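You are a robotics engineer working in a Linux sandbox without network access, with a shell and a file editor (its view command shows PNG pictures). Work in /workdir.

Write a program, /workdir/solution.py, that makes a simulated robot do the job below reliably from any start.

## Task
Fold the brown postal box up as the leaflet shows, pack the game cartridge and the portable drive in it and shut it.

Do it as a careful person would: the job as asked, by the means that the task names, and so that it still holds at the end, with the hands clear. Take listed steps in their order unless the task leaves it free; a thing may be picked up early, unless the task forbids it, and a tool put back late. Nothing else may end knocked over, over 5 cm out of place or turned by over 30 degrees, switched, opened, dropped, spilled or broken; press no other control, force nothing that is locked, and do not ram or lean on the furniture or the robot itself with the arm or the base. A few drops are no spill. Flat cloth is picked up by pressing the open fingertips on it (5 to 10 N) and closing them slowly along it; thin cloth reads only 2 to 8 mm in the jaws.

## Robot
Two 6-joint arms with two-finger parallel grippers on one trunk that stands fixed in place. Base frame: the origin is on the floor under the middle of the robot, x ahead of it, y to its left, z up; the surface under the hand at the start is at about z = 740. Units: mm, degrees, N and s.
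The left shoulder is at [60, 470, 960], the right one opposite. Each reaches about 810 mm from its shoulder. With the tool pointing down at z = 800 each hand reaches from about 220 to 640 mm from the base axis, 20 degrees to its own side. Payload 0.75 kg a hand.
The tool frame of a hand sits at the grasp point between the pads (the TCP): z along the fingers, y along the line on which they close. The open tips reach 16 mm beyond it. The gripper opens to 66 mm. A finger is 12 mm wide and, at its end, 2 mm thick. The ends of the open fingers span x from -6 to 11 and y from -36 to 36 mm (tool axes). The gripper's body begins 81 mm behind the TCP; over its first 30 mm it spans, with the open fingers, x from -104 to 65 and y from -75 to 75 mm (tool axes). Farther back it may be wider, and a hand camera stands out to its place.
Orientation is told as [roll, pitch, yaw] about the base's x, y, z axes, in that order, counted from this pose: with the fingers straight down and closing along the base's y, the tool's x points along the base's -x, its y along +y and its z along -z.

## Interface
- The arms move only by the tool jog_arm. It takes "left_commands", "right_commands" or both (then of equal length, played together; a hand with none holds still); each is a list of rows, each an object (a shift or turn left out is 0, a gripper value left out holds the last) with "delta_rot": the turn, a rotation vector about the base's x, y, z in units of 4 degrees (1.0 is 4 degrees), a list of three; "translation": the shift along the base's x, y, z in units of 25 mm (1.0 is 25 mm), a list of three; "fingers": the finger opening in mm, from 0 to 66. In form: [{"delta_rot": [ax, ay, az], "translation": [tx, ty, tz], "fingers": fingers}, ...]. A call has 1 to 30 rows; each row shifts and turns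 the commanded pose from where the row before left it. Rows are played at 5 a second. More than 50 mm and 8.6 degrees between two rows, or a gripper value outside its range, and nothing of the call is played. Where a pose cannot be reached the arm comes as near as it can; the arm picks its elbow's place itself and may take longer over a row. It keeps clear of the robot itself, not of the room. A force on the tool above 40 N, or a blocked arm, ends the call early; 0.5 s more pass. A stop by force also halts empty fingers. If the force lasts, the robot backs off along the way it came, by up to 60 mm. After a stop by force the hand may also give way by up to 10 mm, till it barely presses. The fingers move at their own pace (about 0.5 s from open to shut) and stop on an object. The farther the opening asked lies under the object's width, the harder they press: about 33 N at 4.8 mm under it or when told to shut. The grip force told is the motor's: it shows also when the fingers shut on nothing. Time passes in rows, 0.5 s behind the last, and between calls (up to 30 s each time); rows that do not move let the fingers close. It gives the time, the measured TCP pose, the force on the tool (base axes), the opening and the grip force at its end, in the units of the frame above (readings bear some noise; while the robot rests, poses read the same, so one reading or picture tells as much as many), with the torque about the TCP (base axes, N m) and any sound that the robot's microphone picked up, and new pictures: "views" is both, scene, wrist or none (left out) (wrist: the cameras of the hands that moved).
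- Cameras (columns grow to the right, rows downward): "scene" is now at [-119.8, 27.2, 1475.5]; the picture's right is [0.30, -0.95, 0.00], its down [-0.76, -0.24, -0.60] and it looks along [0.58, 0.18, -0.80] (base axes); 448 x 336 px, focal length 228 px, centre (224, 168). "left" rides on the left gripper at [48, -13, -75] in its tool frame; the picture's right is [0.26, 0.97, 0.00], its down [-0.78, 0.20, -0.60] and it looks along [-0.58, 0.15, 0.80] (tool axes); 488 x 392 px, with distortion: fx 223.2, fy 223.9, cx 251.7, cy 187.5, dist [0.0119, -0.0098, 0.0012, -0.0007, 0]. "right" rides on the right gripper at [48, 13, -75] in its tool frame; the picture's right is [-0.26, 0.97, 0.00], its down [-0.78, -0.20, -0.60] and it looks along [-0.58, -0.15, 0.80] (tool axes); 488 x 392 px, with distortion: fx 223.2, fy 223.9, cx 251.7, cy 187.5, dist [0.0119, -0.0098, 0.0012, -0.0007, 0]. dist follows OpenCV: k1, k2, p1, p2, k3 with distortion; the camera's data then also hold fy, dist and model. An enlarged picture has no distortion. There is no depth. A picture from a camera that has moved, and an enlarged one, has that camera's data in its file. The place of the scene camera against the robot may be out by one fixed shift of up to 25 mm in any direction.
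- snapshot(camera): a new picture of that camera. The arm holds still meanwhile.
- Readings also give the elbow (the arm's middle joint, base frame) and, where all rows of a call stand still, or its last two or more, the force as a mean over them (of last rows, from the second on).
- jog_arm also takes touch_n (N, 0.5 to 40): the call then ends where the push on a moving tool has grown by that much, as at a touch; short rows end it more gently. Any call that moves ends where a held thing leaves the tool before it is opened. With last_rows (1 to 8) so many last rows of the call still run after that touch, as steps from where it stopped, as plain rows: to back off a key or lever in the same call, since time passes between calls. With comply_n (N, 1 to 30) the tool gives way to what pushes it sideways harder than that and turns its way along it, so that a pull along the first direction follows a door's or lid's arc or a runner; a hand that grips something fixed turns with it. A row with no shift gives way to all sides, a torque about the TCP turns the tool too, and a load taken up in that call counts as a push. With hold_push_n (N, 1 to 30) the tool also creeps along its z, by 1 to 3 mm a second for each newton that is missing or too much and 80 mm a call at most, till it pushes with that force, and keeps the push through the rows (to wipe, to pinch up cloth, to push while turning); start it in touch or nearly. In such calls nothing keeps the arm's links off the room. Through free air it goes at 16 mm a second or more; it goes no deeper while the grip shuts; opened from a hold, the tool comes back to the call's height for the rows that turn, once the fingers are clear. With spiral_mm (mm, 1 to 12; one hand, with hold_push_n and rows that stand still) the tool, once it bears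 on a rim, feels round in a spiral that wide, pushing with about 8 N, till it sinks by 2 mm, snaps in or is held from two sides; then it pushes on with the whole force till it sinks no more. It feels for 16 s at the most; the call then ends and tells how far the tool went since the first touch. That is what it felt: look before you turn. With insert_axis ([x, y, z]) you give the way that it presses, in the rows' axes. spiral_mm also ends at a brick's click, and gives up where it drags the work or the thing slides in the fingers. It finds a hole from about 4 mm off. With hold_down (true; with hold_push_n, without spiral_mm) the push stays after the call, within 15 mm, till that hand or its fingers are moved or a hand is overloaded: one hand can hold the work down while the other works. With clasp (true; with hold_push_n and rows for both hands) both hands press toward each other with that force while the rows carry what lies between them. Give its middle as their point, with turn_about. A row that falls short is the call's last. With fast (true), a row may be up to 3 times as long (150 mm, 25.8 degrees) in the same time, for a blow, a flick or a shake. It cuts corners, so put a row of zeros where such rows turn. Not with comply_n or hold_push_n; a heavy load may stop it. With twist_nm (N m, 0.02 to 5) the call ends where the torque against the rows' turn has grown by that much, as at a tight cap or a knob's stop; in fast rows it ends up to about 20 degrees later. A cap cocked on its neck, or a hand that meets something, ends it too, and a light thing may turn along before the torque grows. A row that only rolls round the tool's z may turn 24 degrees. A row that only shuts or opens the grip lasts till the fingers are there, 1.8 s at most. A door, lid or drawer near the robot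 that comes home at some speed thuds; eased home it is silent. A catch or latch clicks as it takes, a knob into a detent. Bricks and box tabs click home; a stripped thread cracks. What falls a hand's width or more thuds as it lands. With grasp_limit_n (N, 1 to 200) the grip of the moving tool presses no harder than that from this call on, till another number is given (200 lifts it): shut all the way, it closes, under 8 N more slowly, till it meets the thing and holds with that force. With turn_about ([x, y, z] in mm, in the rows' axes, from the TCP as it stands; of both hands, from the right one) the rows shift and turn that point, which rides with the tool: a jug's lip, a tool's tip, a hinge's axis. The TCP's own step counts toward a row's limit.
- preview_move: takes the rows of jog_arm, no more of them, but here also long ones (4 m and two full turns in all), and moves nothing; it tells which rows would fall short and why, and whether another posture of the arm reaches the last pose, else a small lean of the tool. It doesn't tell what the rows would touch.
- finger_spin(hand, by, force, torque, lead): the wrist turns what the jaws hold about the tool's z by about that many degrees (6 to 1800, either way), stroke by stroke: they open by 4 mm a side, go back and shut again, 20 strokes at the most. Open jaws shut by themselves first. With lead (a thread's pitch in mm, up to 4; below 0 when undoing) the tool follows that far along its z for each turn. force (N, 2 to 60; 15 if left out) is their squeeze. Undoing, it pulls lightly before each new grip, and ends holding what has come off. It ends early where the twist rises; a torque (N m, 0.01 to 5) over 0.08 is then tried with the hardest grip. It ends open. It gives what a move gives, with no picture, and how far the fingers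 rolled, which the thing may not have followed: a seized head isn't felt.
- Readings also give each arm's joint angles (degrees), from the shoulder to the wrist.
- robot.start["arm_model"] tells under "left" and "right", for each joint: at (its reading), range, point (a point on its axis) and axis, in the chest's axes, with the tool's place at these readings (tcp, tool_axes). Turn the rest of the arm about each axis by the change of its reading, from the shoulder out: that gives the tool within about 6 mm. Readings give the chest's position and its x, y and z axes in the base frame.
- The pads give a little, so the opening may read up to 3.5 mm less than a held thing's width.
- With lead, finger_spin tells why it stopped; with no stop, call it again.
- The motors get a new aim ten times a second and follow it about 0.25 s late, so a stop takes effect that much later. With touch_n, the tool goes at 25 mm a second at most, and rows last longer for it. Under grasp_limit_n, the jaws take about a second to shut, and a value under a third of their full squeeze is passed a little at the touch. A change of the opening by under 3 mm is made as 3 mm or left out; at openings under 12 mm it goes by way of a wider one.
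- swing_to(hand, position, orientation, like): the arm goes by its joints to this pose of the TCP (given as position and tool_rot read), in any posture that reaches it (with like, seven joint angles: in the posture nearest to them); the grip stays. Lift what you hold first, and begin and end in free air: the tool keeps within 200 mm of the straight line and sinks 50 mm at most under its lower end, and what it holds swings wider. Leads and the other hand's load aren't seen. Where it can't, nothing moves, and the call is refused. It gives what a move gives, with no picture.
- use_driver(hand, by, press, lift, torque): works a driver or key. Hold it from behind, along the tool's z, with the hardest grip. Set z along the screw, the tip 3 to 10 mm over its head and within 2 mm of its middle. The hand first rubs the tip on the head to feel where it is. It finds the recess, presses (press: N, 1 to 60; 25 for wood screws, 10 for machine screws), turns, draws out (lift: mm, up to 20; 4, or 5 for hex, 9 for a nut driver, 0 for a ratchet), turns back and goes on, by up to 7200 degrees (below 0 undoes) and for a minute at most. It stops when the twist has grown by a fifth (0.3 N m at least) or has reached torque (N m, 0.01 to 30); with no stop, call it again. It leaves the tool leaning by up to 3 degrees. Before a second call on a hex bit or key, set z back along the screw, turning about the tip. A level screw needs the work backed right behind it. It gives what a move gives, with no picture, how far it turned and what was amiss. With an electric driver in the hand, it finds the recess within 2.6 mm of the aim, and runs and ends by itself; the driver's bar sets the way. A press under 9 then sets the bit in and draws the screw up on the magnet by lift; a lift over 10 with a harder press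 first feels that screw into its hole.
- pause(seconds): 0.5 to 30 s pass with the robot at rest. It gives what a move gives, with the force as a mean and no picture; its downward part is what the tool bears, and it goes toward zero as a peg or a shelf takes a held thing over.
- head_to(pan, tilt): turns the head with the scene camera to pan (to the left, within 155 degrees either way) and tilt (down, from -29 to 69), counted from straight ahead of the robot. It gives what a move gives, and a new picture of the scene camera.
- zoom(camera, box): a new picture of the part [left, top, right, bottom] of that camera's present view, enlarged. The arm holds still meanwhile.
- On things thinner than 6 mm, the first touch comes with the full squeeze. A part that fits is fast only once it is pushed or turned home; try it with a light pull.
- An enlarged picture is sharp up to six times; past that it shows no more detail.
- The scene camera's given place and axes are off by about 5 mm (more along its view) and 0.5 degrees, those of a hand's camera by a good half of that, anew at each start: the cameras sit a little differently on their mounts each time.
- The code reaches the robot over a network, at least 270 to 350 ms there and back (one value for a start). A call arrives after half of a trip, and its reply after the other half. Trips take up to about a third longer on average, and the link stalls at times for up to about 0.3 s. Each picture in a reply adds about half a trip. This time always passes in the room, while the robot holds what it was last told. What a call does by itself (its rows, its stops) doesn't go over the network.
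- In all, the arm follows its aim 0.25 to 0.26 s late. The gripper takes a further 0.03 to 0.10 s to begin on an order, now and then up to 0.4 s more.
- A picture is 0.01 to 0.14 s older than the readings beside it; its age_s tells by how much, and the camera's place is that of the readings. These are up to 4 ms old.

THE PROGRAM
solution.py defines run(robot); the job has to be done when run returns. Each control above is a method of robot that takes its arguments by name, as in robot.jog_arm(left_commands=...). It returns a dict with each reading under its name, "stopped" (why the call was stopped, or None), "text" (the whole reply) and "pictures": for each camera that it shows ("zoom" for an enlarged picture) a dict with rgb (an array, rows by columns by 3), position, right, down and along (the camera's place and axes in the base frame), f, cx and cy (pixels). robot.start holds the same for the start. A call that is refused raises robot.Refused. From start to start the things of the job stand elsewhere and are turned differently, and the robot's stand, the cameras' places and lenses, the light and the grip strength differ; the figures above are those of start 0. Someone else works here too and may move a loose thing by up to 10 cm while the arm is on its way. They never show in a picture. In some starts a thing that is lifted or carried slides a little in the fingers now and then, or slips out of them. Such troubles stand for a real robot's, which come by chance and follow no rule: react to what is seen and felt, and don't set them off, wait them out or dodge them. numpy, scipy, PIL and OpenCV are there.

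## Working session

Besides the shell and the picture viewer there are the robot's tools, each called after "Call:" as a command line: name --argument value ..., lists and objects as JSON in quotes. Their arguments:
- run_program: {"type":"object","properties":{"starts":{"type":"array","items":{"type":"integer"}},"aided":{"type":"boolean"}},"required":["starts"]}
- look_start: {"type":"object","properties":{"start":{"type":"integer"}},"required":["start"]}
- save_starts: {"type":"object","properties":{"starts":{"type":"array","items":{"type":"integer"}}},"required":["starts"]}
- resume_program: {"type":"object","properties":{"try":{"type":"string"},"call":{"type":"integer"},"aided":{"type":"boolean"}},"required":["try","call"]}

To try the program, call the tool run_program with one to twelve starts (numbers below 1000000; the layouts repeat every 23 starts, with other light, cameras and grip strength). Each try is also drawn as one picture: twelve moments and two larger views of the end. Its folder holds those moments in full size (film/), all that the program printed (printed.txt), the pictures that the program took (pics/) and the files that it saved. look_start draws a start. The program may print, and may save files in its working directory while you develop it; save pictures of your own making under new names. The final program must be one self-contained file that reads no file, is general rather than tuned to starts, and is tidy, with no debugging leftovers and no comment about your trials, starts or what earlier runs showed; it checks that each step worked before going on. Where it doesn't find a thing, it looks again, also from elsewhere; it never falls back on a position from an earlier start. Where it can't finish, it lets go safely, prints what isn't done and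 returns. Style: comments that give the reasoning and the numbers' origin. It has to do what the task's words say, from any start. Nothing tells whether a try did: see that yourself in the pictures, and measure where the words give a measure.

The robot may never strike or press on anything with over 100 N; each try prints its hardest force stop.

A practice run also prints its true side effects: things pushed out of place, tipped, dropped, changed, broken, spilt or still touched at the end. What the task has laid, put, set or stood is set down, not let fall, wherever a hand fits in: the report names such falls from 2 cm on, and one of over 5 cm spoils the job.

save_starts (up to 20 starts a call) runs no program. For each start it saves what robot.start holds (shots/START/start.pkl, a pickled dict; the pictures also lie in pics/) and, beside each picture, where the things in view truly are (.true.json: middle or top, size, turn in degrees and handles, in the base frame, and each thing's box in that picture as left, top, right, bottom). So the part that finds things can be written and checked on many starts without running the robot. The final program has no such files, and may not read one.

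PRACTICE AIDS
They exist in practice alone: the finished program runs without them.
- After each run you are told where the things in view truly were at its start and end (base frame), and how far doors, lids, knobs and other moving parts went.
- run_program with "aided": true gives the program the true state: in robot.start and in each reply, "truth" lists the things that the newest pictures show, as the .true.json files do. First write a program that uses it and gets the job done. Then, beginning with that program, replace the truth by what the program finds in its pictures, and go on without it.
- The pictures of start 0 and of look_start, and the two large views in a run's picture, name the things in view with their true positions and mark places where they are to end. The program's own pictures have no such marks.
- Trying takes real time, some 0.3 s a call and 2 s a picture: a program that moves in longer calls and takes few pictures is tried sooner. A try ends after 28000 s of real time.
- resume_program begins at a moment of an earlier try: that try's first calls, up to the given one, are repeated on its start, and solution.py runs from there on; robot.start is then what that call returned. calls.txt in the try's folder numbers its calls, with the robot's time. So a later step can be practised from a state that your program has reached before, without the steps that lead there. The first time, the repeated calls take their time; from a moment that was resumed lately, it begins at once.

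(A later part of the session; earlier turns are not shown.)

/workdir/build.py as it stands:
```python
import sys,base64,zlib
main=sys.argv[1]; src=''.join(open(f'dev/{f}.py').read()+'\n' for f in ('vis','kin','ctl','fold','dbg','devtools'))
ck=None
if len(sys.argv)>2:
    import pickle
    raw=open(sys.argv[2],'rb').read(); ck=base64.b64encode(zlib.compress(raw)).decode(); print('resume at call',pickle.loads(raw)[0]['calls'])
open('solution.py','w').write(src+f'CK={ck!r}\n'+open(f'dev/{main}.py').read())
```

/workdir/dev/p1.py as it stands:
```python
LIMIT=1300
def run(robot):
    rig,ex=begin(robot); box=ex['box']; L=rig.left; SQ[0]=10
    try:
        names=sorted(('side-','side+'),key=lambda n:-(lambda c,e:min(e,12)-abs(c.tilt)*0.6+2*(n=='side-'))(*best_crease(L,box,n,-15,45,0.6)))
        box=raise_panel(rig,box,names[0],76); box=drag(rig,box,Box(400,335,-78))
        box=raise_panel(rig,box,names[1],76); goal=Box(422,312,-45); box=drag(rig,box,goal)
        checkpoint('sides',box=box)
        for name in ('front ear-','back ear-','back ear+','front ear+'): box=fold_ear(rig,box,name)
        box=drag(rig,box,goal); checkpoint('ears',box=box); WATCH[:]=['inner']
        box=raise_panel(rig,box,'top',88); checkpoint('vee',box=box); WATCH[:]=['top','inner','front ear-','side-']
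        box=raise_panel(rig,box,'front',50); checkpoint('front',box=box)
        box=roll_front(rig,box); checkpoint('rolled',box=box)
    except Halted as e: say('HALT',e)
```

```bash
cd /workdir; sed -i 's/Box(400,335,-78)/Box(368,335,-68)/; s/Box(422,312,-45)/Box(405,305,-43)/' dev/p1.py; python3 build.py p1; cat dev/dbg.py u.py mont.py last.sh
```

```text
def draw(v,box,sc=2,found=None):
    im=cv2.resize((255*(v.rgb/255)**0.75).astype(np.uint8),None,fx=sc,fy=sc,interpolation=cv2.INTER_CUBIC).copy()
    cs,_=cv2.findContours(cv2.resize(v.hidden,None,fx=sc,fy=sc,interpolation=cv2.INTER_NEAREST),cv2.RETR_LIST,cv2.CHAIN_APPROX_SIMPLE); cv2.drawContours(im,cs,-1,(90,90,160),1)
    e=edges(v,box)
    if len(e['i']):
        wh,val=find_edges(v,e,3); good=((abs(wh)<1.5)&(val>0)).any(1)
        for uv,g,f in zip(e['uv'],good,e['faint']):
            cv2.circle(im,tuple(np.round((uv*sc-.5)*8).astype(int)),10,((0,255,255) if f else (0,255,0)) if g else ((255,0,255) if f else (255,0,0)),-1,cv2.LINE_AA,3)
    return im
def tile(ims,cols,path):
    H=max(i.shape[0] for i in ims);W=max(i.shape[1] for i in ims); M=np.zeros((H*((len(ims)+cols-1)//cols),W*cols,3),np.uint8)
    for k,i in enumerate(ims): M[k//cols*H:k//cols*H+i.shape[0],k%cols*W:k%cols*W+i.shape[1]]=i
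    cv2.imwrite(path,M[...,::-1])
src=open('/workdir/solution.py').read().replace("open('log.txt','w')","open('/tmp/log.txt','w')"); exec(src)
import pickle
st=pickle.load(open('/workdir/shots/0/start.pkl','rb')); L=Hand('left',st)
import sys
from PIL import Image, ImageDraw
out=sys.argv[1]; cols=int(sys.argv[2]); sc=float(sys.argv[3]); fs=sys.argv[4:]
ims=[Image.open(f).convert('RGB') for f in fs]
W=int(max(i.size[0] for i in ims)*sc); H=int(max(i.size[1] for i in ims)*sc)
rows=(len(ims)+cols-1)//cols
M=Image.new('RGB',(W*cols,H*rows))
for i,(im,f) in enumerate(zip(ims,fs)):
    im=im.resize((int(im.size[0]*sc),int(im.size[1]*sc)),Image.LANCZOS)
    ImageDraw.Draw(im).text((3,3),f.split('/')[-1][:-4],fill=(255,255,0))
    M.paste(im,((i%cols)*W,(i//cols)*H))
M.save(out)
#!/bin/bash
# usage: last.sh [cols] [scale] [glob]
D=$(ls -dt runs/*/ | head -1); echo $D; cat $D/log.txt | cut -c1-${W:-260}
python3 mont.py pics/a.png ${1:-4} ${2:-1} $D/${3:-v*.png}
```

Call:
run_program --starts '[0,2,4,8,9,16]' --aided true

```text
start 0: the program ran to its end; ended at 119 s after 84 calls; force stops 8, the hardest at 46 N; side effects: none; picture: runs/049_start0/film.png
truly, at the start (base frame, mm): brown postal box middle [408.0, 292.0, 741.0], turned -29.0 degrees; game cartridge middle [351.0, 13.0, 748.0], turned 175.0 degrees; brown postal box inside top [409.0, 293.0, 743.0], turned -29.0 degrees; portable drive middle [458.0, 53.0, 748.0], turned 136.0 degrees; new stick module middle [439.0, -820.0, 775.0], turned -89.0 degrees; gamepad faceplate middle [445.0, -840.0, 776.0], turned -90.0 degrees; brown postal box back wall middle [451.0, 369.0, 741.0], turned to -0.0 degrees (shut 90.0, open 0.0); brown postal box left side middle [311.0, 345.0,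 741.0], turned to -0.0 degrees (shut 90.0, open 0.0); modular gamepad shell middle [428.0, -840.0, 761.0], turned -90.0 degrees; brown postal box left back ear middle [353.0, 422.0, 741.0], turned to 0.0 degrees (shut 90.0, open 0.0); right stick module middle [439.0, -860.0, 775.0], turned -91.0 degrees; brown postal box front wall middle [366.0, 214.0, 741.0], turned to -0.0 degrees (shut 90.0, open 0.0); brown postal box lid middle [490.0, 442.0, 741.0], turned to -0.0 degrees (shut 90.0, open 0.0); brown postal box right side middle [505.0, 239.0, 741.0], turned to -0.0 degrees (shut 90.0, open 0.0); brown postal box right back ear middle [547.0, 316.0, 741.0], turned to 0.0 degrees (shut 90.0, open 0.0); brown postal box left lid wing middle [404.0, 492.0, 741.0], turned to 0.0 degrees (shut 90.0, open 0.0)
truly, at the end (base frame, mm): brown postal box middle [408.0, 292.0, 741.0], turned -29.0 degrees; game cartridge middle [351.0, 13.0, 748.0], turned 175.0 degrees; brown postal box inside top [409.0, 293.0, 743.0], turned -29.0 degrees; portable drive middle [458.0, 53.0, 748.0], turned 136.0 degrees; brown postal box left side middle [311.0, 345.0, 741.0], turned to 0.0 degrees (shut 90.0, open 0.0); brown postal box left back ear middle [353.0, 422.0, 742.0], turned to 0.0 degrees (shut 90.0, open 0.0); brown postal box left front ear middle [268.0, 266.0, 742.0], turned to 0.0 degrees (shut 90.0, open 0.0); brown postal box back wall middle [451.0, 369.0, 742.0], turned to 0.0 degrees (shut 90.0, open 0.0); brown postal box front wall middle [366.0, 214.0, 742.0], turned to 0.0 degrees (shut 90.0, open 0.0); brown postal box wall top middle [353.0, 190.0, 742.0], turned to -0.0 degrees (shut 90.0, open 0.0); brown postal box left lid wing middle [404.0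, 492.0, 742.0], turned to 0.0 degrees (shut 90.0, open 0.0); brown postal box inner wall middle [340.0, 166.0, 742.0], turned to -0.0 degrees (shut 90.0, open 0.0); brown postal box lid middle [490.0, 442.0, 742.0], turned to -0.0 degrees (shut 90.0, open 0.0); brown postal box right side middle [505.0, 239.0, 741.0], turned to -0.0 degrees (shut 90.0, open 0.0); brown postal box right back ear middle [547.0, 316.0, 742.0], turned to 0.0 degrees (shut 90.0, open 0.0); brown postal box right front ear middle [462.0, 160.0, 742.0], turned to 0.0 degrees (shut 90.0, open 0.0)
truly, parts that move: brown postal box back wall turns from 90 (shut) to 0 (open) degrees: -0 at the start, -0 to -0 on the way, 0 at the end; brown postal box left side turns from 90 (shut) to 0 (open) degrees: -0 at the start, -0 to -0 on the way, 0 at the end; brown postal box left back ear turns from 90 (shut) to 0 (open) degrees: 0 at the start, 0 to 0 on the way, 0 at the end; brown postal box front wall turns from 90 (shut) to 0 (open) degrees: -0 at the start, -0 to -0 on the way, 0 at the end; brown postal box lid turns from 90 (shut) to 0 (open) degrees: -0 at the start, -0 to -0 on the way, -0 at the end; brown postal box right side turns from 90 (shut) to 0 (open) degrees: -0 at the start, -0 to -0 on the way, -0 at the end; brown postal box right back ear turns from 90 (shut) to 0 (open) degrees: 0 at the start, 0 to 0 on the way, 0 at the end; brown postal box left lid wing turns from 90 (shut) to 0 (open) degrees: 0 at the start, 0 to 0 on the way, 0 at the end
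[84] HALT not raised

start 2: the program ran to its end; ended at 627 s after 283 calls; force stops 0; side effects: parcel front is still touched; parcel inner is still touched; picture: runs/049_start2/film.png
truly, at the start (base frame, mm): brown postal box middle [459.0, 327.0, 741.0], turned 29.0 degrees; game cartridge middle [341.0, 6.0, 748.0], turned -138.0 degrees; brown postal box inside top [458.0, 328.0, 743.0], turned 29.0 degrees; portable drive middle [514.0, 60.0, 748.0], turned -163.0 degrees; video plug middle [430.0, -102.0, 745.0], turned -90.0 degrees; video lead middle [310.0, -130.0, 743.0]; brown postal box back wall middle [416.0, 404.0, 741.0], turned to -0.0 degrees (shut 90.0, open 0.0); video plug middle [430.0, -158.0, 745.0], turned -90.0 degrees; brown postal box lid middle [376.0, 476.0, 741.0], turned to -0.0 degrees (shut 90.0, open 0.0); brown postal box right back ear middle [513.0, 457.0, 741.0], turned to 0.0 degrees (shut 90.0, open 0.0); brown postal box left back ear middle [320.0, 350.0, 741.0], turned to 0.0 degrees (shut 90.0, open 0.0); brown postal box right lid wing middle [461.0, 527.0, 741.0], turned to 0.0 degrees (shut 90.0, open 0.0); brown postal box left lid wing middle [287.0, 430.0, 741.0], turned to 0.0 degrees (shut 90.0, open 0.0); brown postal box right side middle [556.0, 381.0, 741.0], turned to -0.0 degrees (shut 90.0, open 0.0); brown postal box left side middle [362.0, 273.0, 741.0], turned to -0.0 degrees (shut 90.0, open 0.0); brown postal box left front ear middle [406.0, 194.0, 741.0], turned to -0.0 degrees (shut 90.0, open 0.0)
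truly, at the end (base frame, mm): brown postal box middle [432.0, 339.0, 802.0], turned -47.0 degrees; game cartridge middle [341.0, 6.0, 748.0], turned -138.0 degrees; brown postal box inside top [434.0, 340.0, 803.0], turned -47.0 degrees; portable drive middle [514.0, 60.0, 748.0], turned -163.0 degrees; brown postal box inner wall middle [398.0, 307.0, 839.0], turned to 123.0 degrees (shut 90.0, open 0.0); brown postal box front wall middle [386.0, 296.0, 830.0], turned to 88.8 degrees (shut 90.0, open 0.0); brown postal box wall top middle [387.0, 298.0, 857.0], turned to 24.0 degrees (shut 90.0, open 0.0); brown postal box right side middle [492.0, 276.0, 827.0], turned to 88.0 degrees (shut 90.0, open 0.0); brown postal box right back ear middle [522.0, 340.0, 824.0], turned to 80.0 degrees (shut 90.0, open 0.0); brown postal box left back ear middle [440.0, 429.0, 823.0], turned to 80.7 degrees (shut 90.0, open 0.0); brown postal box back wall middle [497.0, 399.0, 797.0], turned to -1.3 degrees (shut 90.0, open 0.0); brown postal box lid middle [558.0, 455.0, 790.0], turned to -0.3 degrees (shut 90.0, open 0.0); brown postal box left lid wing middle [492.0, 530.0, 789.0], turned to 0.3 degrees (shut 90.0, open 0.0); brown postal box lid flap middle [615.0, 508.0, 783.0], turned to 0.0 degrees (shut 90.0, open 0.0); network lead middle [312.0, -263.0, 743.0]; network plug middle [434.0, -291.0, 746.0], turned -90.0 degrees
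truly, parts that move: brown postal box back wall turns from 90 (shut) to 0 (open) degrees: -0 at the start, -1.3 to 0.9 on the way, -1.3 at the end; brown postal box lid turns from 90 (shut) to 0 (open) degrees: -0 at the start, -0.3 to 0.3 on the way, -0.3 at the end; brown postal box right back ear turns from 90 (shut) to 0 (open) degrees: 0 at the start, -8.8 to 138.2 on the way, 80 at the end; brown postal box left back ear turns from 90 (shut) to 0 (open) degrees: 0 at the start, -4.5 to 139.2 on the way, 80.7 at the end; brown postal box right lid wing turns from 90 (shut) to 0 (open) degrees: 0 at the start, 0 to 0.2 on the way, 0 at the end; brown postal box left lid wing turns from 90 (shut) to 0 (open) degrees: 0 at the start, 0 to 0.3 on the way, 0.3 at the end; brown postal box right side turns from 90 (shut) to 0 (open) degrees: -0 at the start, -0.1 to 138.8 on the way, 88 at the end; brown postal box left side turns from 90 (shut) to 0 (open) degrees: -0 at the start, -0 to 137.1 on the way, 88 at the end

start 4: the program ran to its end; ended at 249 s after 120 calls; force stops 0; side effects: none; picture: runs/049_start4/film.png
truly, at the start (base frame, mm): brown postal box middle [434.0, 273.0, 741.0], turned -91.0 degrees; game cartridge middle [367.0, 1.0, 748.0], turned -152.0 degrees; brown postal box inside top [436.0, 273.0, 743.0], turned -91.0 degrees; portable drive middle [508.0, 20.0, 748.0], turned 12.0 degrees; left lock ring middle [439.0, -820.0, 774.0], turned -90.0 degrees; new stick module middle [440.0, -820.0, 775.0], turned -89.0 degrees; gamepad faceplate middle [445.0, -840.0, 776.0], turned -90.0 degrees; brown postal box front wall middle [346.0, 275.0, 741.0], turned to -0.0 degrees (shut 90.0, open 0.0);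 brown postal box wall top middle [318.0, 275.0, 741.0], turned to -0.0 degrees (shut 90.0, open 0.0); brown postal box inner wall middle [291.0, 275.0, 741.0], turned to 0.0 degrees (shut 90.0, open 0.0); modular gamepad shell middle [429.0, -840.0, 761.0], turned -90.0 degrees; brown postal box left front ear middle [345.0, 385.0, 741.0], turned to -0.0 degrees (shut 90.0, open 0.0); right lock ring middle [439.0, -860.0, 774.0], turned -90.0 degrees; right stick module middle [439.0, -860.0, 775.0], turned -91.0 degrees; brown postal box left side middle [435.0, 384.0, 741.0], turned to -0.0 degrees (shut 90.0, open 0.0); brown postal box right front ear middle [342.0, 164.0, 741.0], turned to -0.0 degrees (shut 90.0, open 0.0)
truly, at the end (base frame, mm): brown postal box middle [407.0, 304.0, 742.0], turned -43.0 degrees; game cartridge middle [367.0, 1.0, 748.0], turned -152.0 degrees; brown postal box inside top [408.0, 306.0, 743.0], turned -43.0 degrees; portable drive middle [508.0, 20.0, 748.0], turned 12.0 degrees; brown postal box right side middle [474.0, 243.0, 765.0], turned to 79.5 degrees (shut 90.0, open 0.0); brown postal box right front ear middle [413.0, 176.0, 765.0], turned to -1.3 degrees (shut 90.0, open 0.0); brown postal box front wall middle [347.0, 240.0, 742.0], turned to 0.2 degrees (shut 90.0, open 0.0); brown postal box back wall middle [467.0, 369.0, 742.0], turned to -0.0 degrees (shut 90.0, open 0.0); brown postal box wall top middle [328.0, 220.0, 742.0], turned to -0.0 degrees (shut 90.0, open 0.0); brown postal box inner wall middle [310.0, 200.0, 742.0], turned to -0.0 degrees (shut 90.0, open 0.0); brown postal box left front ear middle [279.0, 301.0, 765.0], turned to -0.7 degrees (shut 90.0, open 0.0); brown postal box lid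 middle [524.0, 430.0, 742.0], turned to 0.0 degrees (shut 90.0, open 0.0); brown postal box left lid wing middle [453.0, 500.0, 742.0], turned to 0.4 degrees (shut 90.0, open 0.0); brown postal box lid flap middle [577.0, 487.0, 741.0], turned to -0.0 degrees (shut 90.0, open 0.0); network lead middle [312.0, -263.0, 743.0]; network plug middle [435.0, -291.0, 746.0], turned -90.0 degrees
truly, parts that move: brown postal box front wall turns from 90 (shut) to 0 (open) degrees: -0 at the start, -0 to 0.4 on the way, 0.2 at the end; brown postal box wall top turns from 90 (shut) to 0 (open) degrees: -0 at the start, -0 to -0 on the way, -0 at the end; brown postal box inner wall turns from 90 (shut) to 0 (open) degrees: 0 at the start, 0 to 0 on the way, -0 at the end; brown postal box left front ear turns from 90 (shut) to 0 (open) degrees: -0 at the start, -4.5 to -0 on the way, -0.7 at the end; brown postal box left side turns from 90 (shut) to 0 (open) degrees: -0 at the start, -0 to 136.4 on the way, 78.1 at the end; brown postal box right front ear turns from 90 (shut) to 0 (open) degrees: -0 at the start, -2 to 0.5 on the way, -1.3 at the end; brown postal box right side turns from 90 (shut) to 0 (open) degrees: -0 at the start, -0.1 to 135.3 on the way, 79.5 at the end; brown postal box back wall turns from 90 (shut) to 0 (open) degrees: -0 at the start, -0.5 to 0.2 on the way, -0 at the end
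[120] HALT out of reach

start 8: the program ran to its end; ended at 536 s after 231 calls; force stops 1, the hardest at 40 N; side effects: parcel roll is still touched; parcel inner is still touched; picture: runs/049_start8/film.png
truly, at the start (base frame, mm): brown postal box middle [362.0, 318.0, 741.0], turned -62.0 degrees; game cartridge middle [253.0, 44.0, 748.0], turned -129.0 degrees; brown postal box inside top [363.0, 319.0, 743.0], turned -62.0 degrees; portable drive middle [388.0, 60.0, 748.0], turned -163.0 degrees; brown postal box right front ear middle [335.0, 178.0, 741.0], turned to -0.0 degrees (shut 90.0, open 0.0); video lead middle [310.0, -130.0, 743.0]; brown postal box left back ear middle [386.0, 457.0, 741.0], turned to 0.0 degrees (shut 90.0, open 0.0); brown postal box left side middle [309.0, 416.0, 741.0], turned to 0.0 degrees (shut 90.0, open 0.0); video plug middle [430.0, -102.0, 745.0], turned -90.0 degrees; brown postal box inner wall middle [236.0, 251.0, 741.0], turned to -0.0 degrees (shut 90.0, open 0.0); brown postal box wall top middle [260.0, 263.0, 741.0], turned to -0.0 degrees (shut 90.0, open 0.0); brown postal box right side middle [414.0, 221.0, 741.0], turned to 0.0 degrees (shut 90.0, open 0.0); brown postal box front wall middle [284.0, 276.0, 741.0], turned to -0.0 degrees (shut 90.0, open 0.0); brown postal box left lid wing middle [468.0, 488.0, 741.0], turned to 0.0 degrees (shut 90.0, open 0.0); brown postal box left front ear middle [230.0, 373.0, 741.0], turned to -0.0 degrees (shut 90.0, open 0.0); brown postal box back wall middle [439.0, 360.0, 741.0], turned to -0.0 degrees (shut 90.0, open 0.0)
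truly, at the end (base frame, mm): brown postal box middle [448.0, 340.0, 741.0], turned -46.0 degrees; game cartridge middle [253.0, 44.0, 748.0], turned -129.0 degrees; brown postal box inside top [449.0, 341.0, 743.0], turned -46.0 degrees; portable drive middle [388.0, 60.0, 748.0], turned -163.0 degrees; brown postal box inner wall middle [407.0, 301.0, 788.0], turned to 109.0 degrees (shut 90.0, open 0.0); brown postal box wall top middle [391.0, 285.0, 791.0], turned to 12.4 degrees (shut 90.0, open 0.0); brown postal box front wall middle [397.0, 290.0, 765.0], turned to 72.3 degrees (shut 90.0, open 0.0); brown postal box right side middle [508.0, 279.0, 766.0], turned to 91.8 degrees (shut 90.0, open 0.0); brown postal box left side middle [388.0, 401.0, 766.0], turned to 92.0 degrees (shut 90.0, open 0.0); brown postal box right back ear middle [535.0, 343.0, 765.0], turned to 82.4 degrees (shut 90.0, open 0.0); brown postal box left back ear middle [452.0, 426.0, 764.0], turned to 84.8 degrees (shut 90.0, open 0.0); brown postal box back wall middle [511.0, 402.0, 741.0], turned to 0.0 degrees (shut 90.0, open 0.0); brown postal box lid middle [570.0, 460.0, 741.0], turned to 0.0 degrees (shut 90.0, open 0.0); brown postal box left lid wing middle [502.0, 533.0, 741.0], turned to 0.1 degrees (shut 90.0, open 0.0); brown postal box lid flap middle [626.0, 515.0, 741.0], turned to 0.0 degrees (shut 90.0, open 0.0); network lead middle [312.0, -263.0, 743.0]
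truly, parts that move: brown postal box right front ear turns from 90 (shut) to 0 (open) degrees: -0 at the start, -7.3 to 141.7 on the way, 99.2 at the end; brown postal box left back ear turns from 90 (shut) to 0 (open) degrees: 0 at the start, -9.1 to 144.8 on the way, 84.8 at the end; brown postal box left side turns from 90 (shut) to 0 (open) degrees: 0 at the start, 0 to 138.9 on the way, 92 at the end; brown postal box inner wall turns from 90 (shut) to 0 (open) degrees: -0 at the start, -0 to 154.3 on the way, 109 at the end; brown postal box wall top turns from 90 (shut) to 0 (open) degrees: -0 at the start, -0 to 25.7 on the way, 12.4 at the end; brown postal box right side turns from 90 (shut) to 0 (open) degrees: 0 at the start, 0 to 138 on the way, 91.8 at the end; brown postal box front wall turns from 90 (shut) to 0 (open) degrees: -0 at the start, -0.3 to 93.4 on the way, 72.3 at the end; brown postal box left lid wing turns from 90 (shut) to 0 (open) degrees: 0 at the start, 0 to 0.1 on the way, 0.1 at the end
[231] HALT stopped in row 4 (left hand): the force on the tool passed its limit at 40 N (the readings are from after the stop); the commanded pose is now the measured one

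start 9: the program ran to its end; ended at 125 s after 85 calls; force stops 8, the hardest at 51 N; side effects: none; picture: runs/049_start9/film.png
truly, at the start (base frame, mm): brown postal box middle [366.0, 327.0, 741.0], turned -30.0 degrees; game cartridge middle [306.0, 44.0, 748.0], turned -159.0 degrees; brown postal box inside top [367.0, 328.0, 743.0], turned -30.0 degrees; portable drive middle [467.0, 59.0, 748.0], turned -46.0 degrees; brown postal box back wall middle [411.0, 403.0, 741.0], turned to -0.0 degrees (shut 90.0, open 0.0); brown postal box lid middle [453.0, 475.0, 741.0], turned to -0.0 degrees (shut 90.0, open 0.0); brown postal box left back ear middle [315.0, 458.0, 741.0], turned to 0.0 degrees (shut 90.0, open 0.0); brown postal box left lid wing middle [368.0, 527.0, 741.0], turned to 0.0 degrees (shut 90.0, open 0.0); brown postal box left side middle [271.0, 383.0, 741.0], turned to -0.0 degrees (shut 90.0, open 0.0); brown postal box right back ear middle [506.0, 347.0, 741.0], turned to 0.0 degrees (shut 90.0, open 0.0); brown postal box right lid wing middle [540.0, 427.0, 741.0], turned to 0.0 degrees (shut 90.0, open 0.0); brown postal box lid flap middle [492.0, 542.0, 741.0], turned to 0.0 degrees (shut 90.0, open 0.0); brown postal box right side middle [462.0, 271.0, 741.0], turned to -0.0 degrees (shut 90.0, open 0.0); brown postal box front wall middle [322.0, 250.0, 741.0], turned to -0.0 degrees (shut 90.0, open 0.0); brown postal box left front ear middle [226.0, 305.0, 741.0], turned to -0.0 degrees (shut 90.0, open 0.0); brown postal box wall top middle [308.0, 227.0, 741.0], turned to -0.0 degrees (shut 90.0, open 0.0)
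truly, at the end (base frame, mm): brown postal box middle [367.0, 327.0, 742.0], turned -30.0 degrees; game cartridge middle [306.0, 44.0, 748.0], turned -159.0 degrees; brown postal box inside top [367.0, 328.0, 743.0], turned -30.0 degrees; portable drive middle [467.0, 59.0, 748.0], turned -46.0 degrees; brown postal box left side middle [271.0, 382.0, 742.0], turned to -0.2 degrees (shut 90.0, open 0.0); brown postal box left front ear middle [226.0, 305.0, 742.0], turned to 0.2 degrees (shut 90.0, open 0.0); brown postal box left back ear middle [315.0, 458.0, 742.0], turned to 0.2 degrees (shut 90.0, open 0.0); brown postal box front wall middle [322.0, 250.0, 742.0], turned to -0.0 degrees (shut 90.0, open 0.0); brown postal box back wall middle [411.0, 403.0, 742.0], turned to -0.0 degrees (shut 90.0, open 0.0); brown postal box wall top middle [308.0, 227.0, 742.0], turned to -0.0 degrees (shut 90.0, open 0.0); brown postal box inner wall middle [295.0, 203.0, 742.0], turned to -0.0 degrees (shut 90.0, open 0.0); brown postal box left lid wing middle [368.0, 527.0, 742.0], turned to 0.0 degrees (shut 90.0, open 0.0); brown postal box lid middle [453.0, 475.0, 742.0], turned to -0.0 degrees (shut 90.0, open 0.0); brown postal box right side middle [462.0, 271.0, 742.0], turned to 0.0 degrees (shut 90.0, open 0.0); brown postal box right front ear middle [417.0, 193.0, 742.0], turned to -0.0 degrees (shut 90.0, open 0.0); brown postal box right back ear middle [506.0, 347.0, 742.0], turned to 0.0 degrees (shut 90.0, open 0.0)
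truly, parts that move: brown postal box back wall turns from 90 (shut) to 0 (open) degrees: -0 at the start, -0 to -0 on the way, -0 at the end; brown postal box lid turns from 90 (shut) to 0 (open) degrees: -0 at the start, -0 to -0 on the way, -0 at the end; brown postal box left back ear turns from 90 (shut) to 0 (open) degrees: 0 at the start, 0 to 0.2 on the way, 0.2 at the end; brown postal box left lid wing turns from 90 (shut) to 0 (open) degrees: 0 at the start, 0 to 0 on the way, 0 at the end; brown postal box left side turns from 90 (shut) to 0 (open) degrees: -0 at the start, -0.2 to -0 on the way, -0.2 at the end; brown postal box right back ear turns from 90 (shut) to 0 (open) degrees: 0 at the start, 0 to 0 on the way, 0 at the end; brown postal box right lid wing turns from 90 (shut) to 0 (open) degrees: 0 at the start, 0 to 0 on the way, 0 at the end; brown postal box lid flap turns from 90 (shut) to 0 (open) degrees: 0 at the start, 0 to 0 on the way, 0 at the end
[85] HALT not raised

start 16: the program ran to its end; ended at 567 s after 264 calls; force stops 1, the hardest at 40 N; side effects: parcel front is still touched; parcel roll is still touched; parcel inner is still touched; picture: runs/049_start16/film.png
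truly, at the start (base frame, mm): brown postal box middle [317.0, 251.0, 741.0], turned -84.0 degrees; game cartridge middle [335.0, 34.0, 748.0], turned -109.0 degrees; brown postal box inside top [319.0, 251.0, 743.0], turned -84.0 degrees; portable drive middle [608.0, 94.0, 748.0], turned 127.0 degrees; brown postal box left side middle [306.0, 361.0, 741.0], turned to 0.0 degrees (shut 90.0, open 0.0); brown postal box left back ear middle [394.0, 369.0, 741.0], turned to 0.0 degrees (shut 90.0, open 0.0); left lock ring middle [439.0, -820.0, 774.0], turned -90.0 degrees; new stick module middle [439.0, -820.0, 775.0], turned -89.0 degrees; brown postal box left front ear middle [217.0, 352.0, 741.0], turned to -0.0 degrees (shut 90.0, open 0.0); brown postal box left lid wing middle [481.0, 367.0, 741.0], turned to 0.0 degrees (shut 90.0, open 0.0); gamepad faceplate middle [445.0, -840.0, 776.0], turned -90.0 degrees; modular gamepad shell middle [428.0, -840.0, 761.0], turned -90.0 degrees; right lock ring middle [439.0, -860.0, 774.0], turned -90.0 degrees; right stick module middle [439.0, -860.0, 775.0], turned -91.0 degrees; brown postal box back wall middle [405.0, 259.0, 741.0], turned to -0.0 degrees (shut 90.0, open 0.0); brown postal box front wall middle [229.0, 242.0, 741.0], turned to -0.0 degrees (shut 90.0, open 0.0)
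truly, at the end (base frame, mm): brown postal box middle [467.0, 367.0, 741.0], turned -51.0 degrees; game cartridge middle [335.0, 34.0, 748.0], turned -109.0 degrees; brown postal box inside top [468.0, 369.0, 743.0], turned -51.0 degrees; portable drive middle [608.0, 94.0, 748.0], turned 127.0 degrees; brown postal box inner wall middle [434.0, 341.0, 789.0], turned to 106.4 degrees (shut 90.0, open 0.0); brown postal box wall top middle [417.0, 327.0, 793.0], turned to 1.6 degrees (shut 90.0, open 0.0); brown postal box front wall middle [417.0, 327.0, 766.0], turned to 89.9 degrees (shut 90.0, open 0.0); brown postal box right side middle [521.0, 301.0, 766.0], turned to 92.1 degrees (shut 90.0, open 0.0); brown postal box left side middle [411.0, 436.0, 766.0], turned to 85.3 degrees (shut 90.0, open 0.0); brown postal box right back ear middle [554.0, 363.0, 764.0], turned to 81.8 degrees (shut 90.0, open 0.0); brown postal box left back ear middle [479.0, 457.0, 768.0], turned to 78.8 degrees (shut 90.0, open 0.0); brown postal box back wall middle [535.0, 423.0, 741.0], turned to 0.0 degrees (shut 90.0, open 0.0); brown postal box lid middle [599.0, 476.0, 742.0], turned to 0.1 degrees (shut 90.0, open 0.0); brown postal box left lid wing middle [539.0, 555.0, 742.0], turned to 0.1 degrees (shut 90.0, open 0.0); brown postal box lid flap middle [660.0, 525.0, 742.0], turned to 0.1 degrees (shut 90.0, open 0.0); network lead middle [312.0, -263.0, 743.0]
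truly, parts that move: brown postal box left side turns from 90 (shut) to 0 (open) degrees: 0 at the start, 0 to 140.7 on the way, 85.3 at the end; brown postal box left back ear turns from 90 (shut) to 0 (open) degrees: 0 at the start, -12.9 to 136.9 on the way, 78.8 at the end; brown postal box left front ear turns from 90 (shut) to 0 (open) degrees: -0 at the start, -12.9 to 134.1 on the way, 89.6 at the end; brown postal box left lid wing turns from 90 (shut) to 0 (open) degrees: 0 at the start, 0 to 0.1 on the way, 0.1 at the end; brown postal box back wall turns from 90 (shut) to 0 (open) degrees: -0 at the start, -0.8 to 0.9 on the way, 0 at the end; brown postal box front wall turns from 90 (shut) to 0 (open) degrees: -0 at the start, -0.2 to 96.5 on the way, 89.9 at the end; brown postal box lid turns from 90 (shut) to 0 (open) degrees: -0 at the start, -0.1 to 0.4 on the way, 0.1 at the end; brown postal box right side turns from 90 (shut) to 0 (open) degrees: 0 at the start, 0 to 133.4 on the way, 92.1 at the end
[264] HALT stopped in row 4 (left hand): the force on the tool passed its limit at 40 N (the readings are from after the stop); the commanded pose is now the measured one
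```

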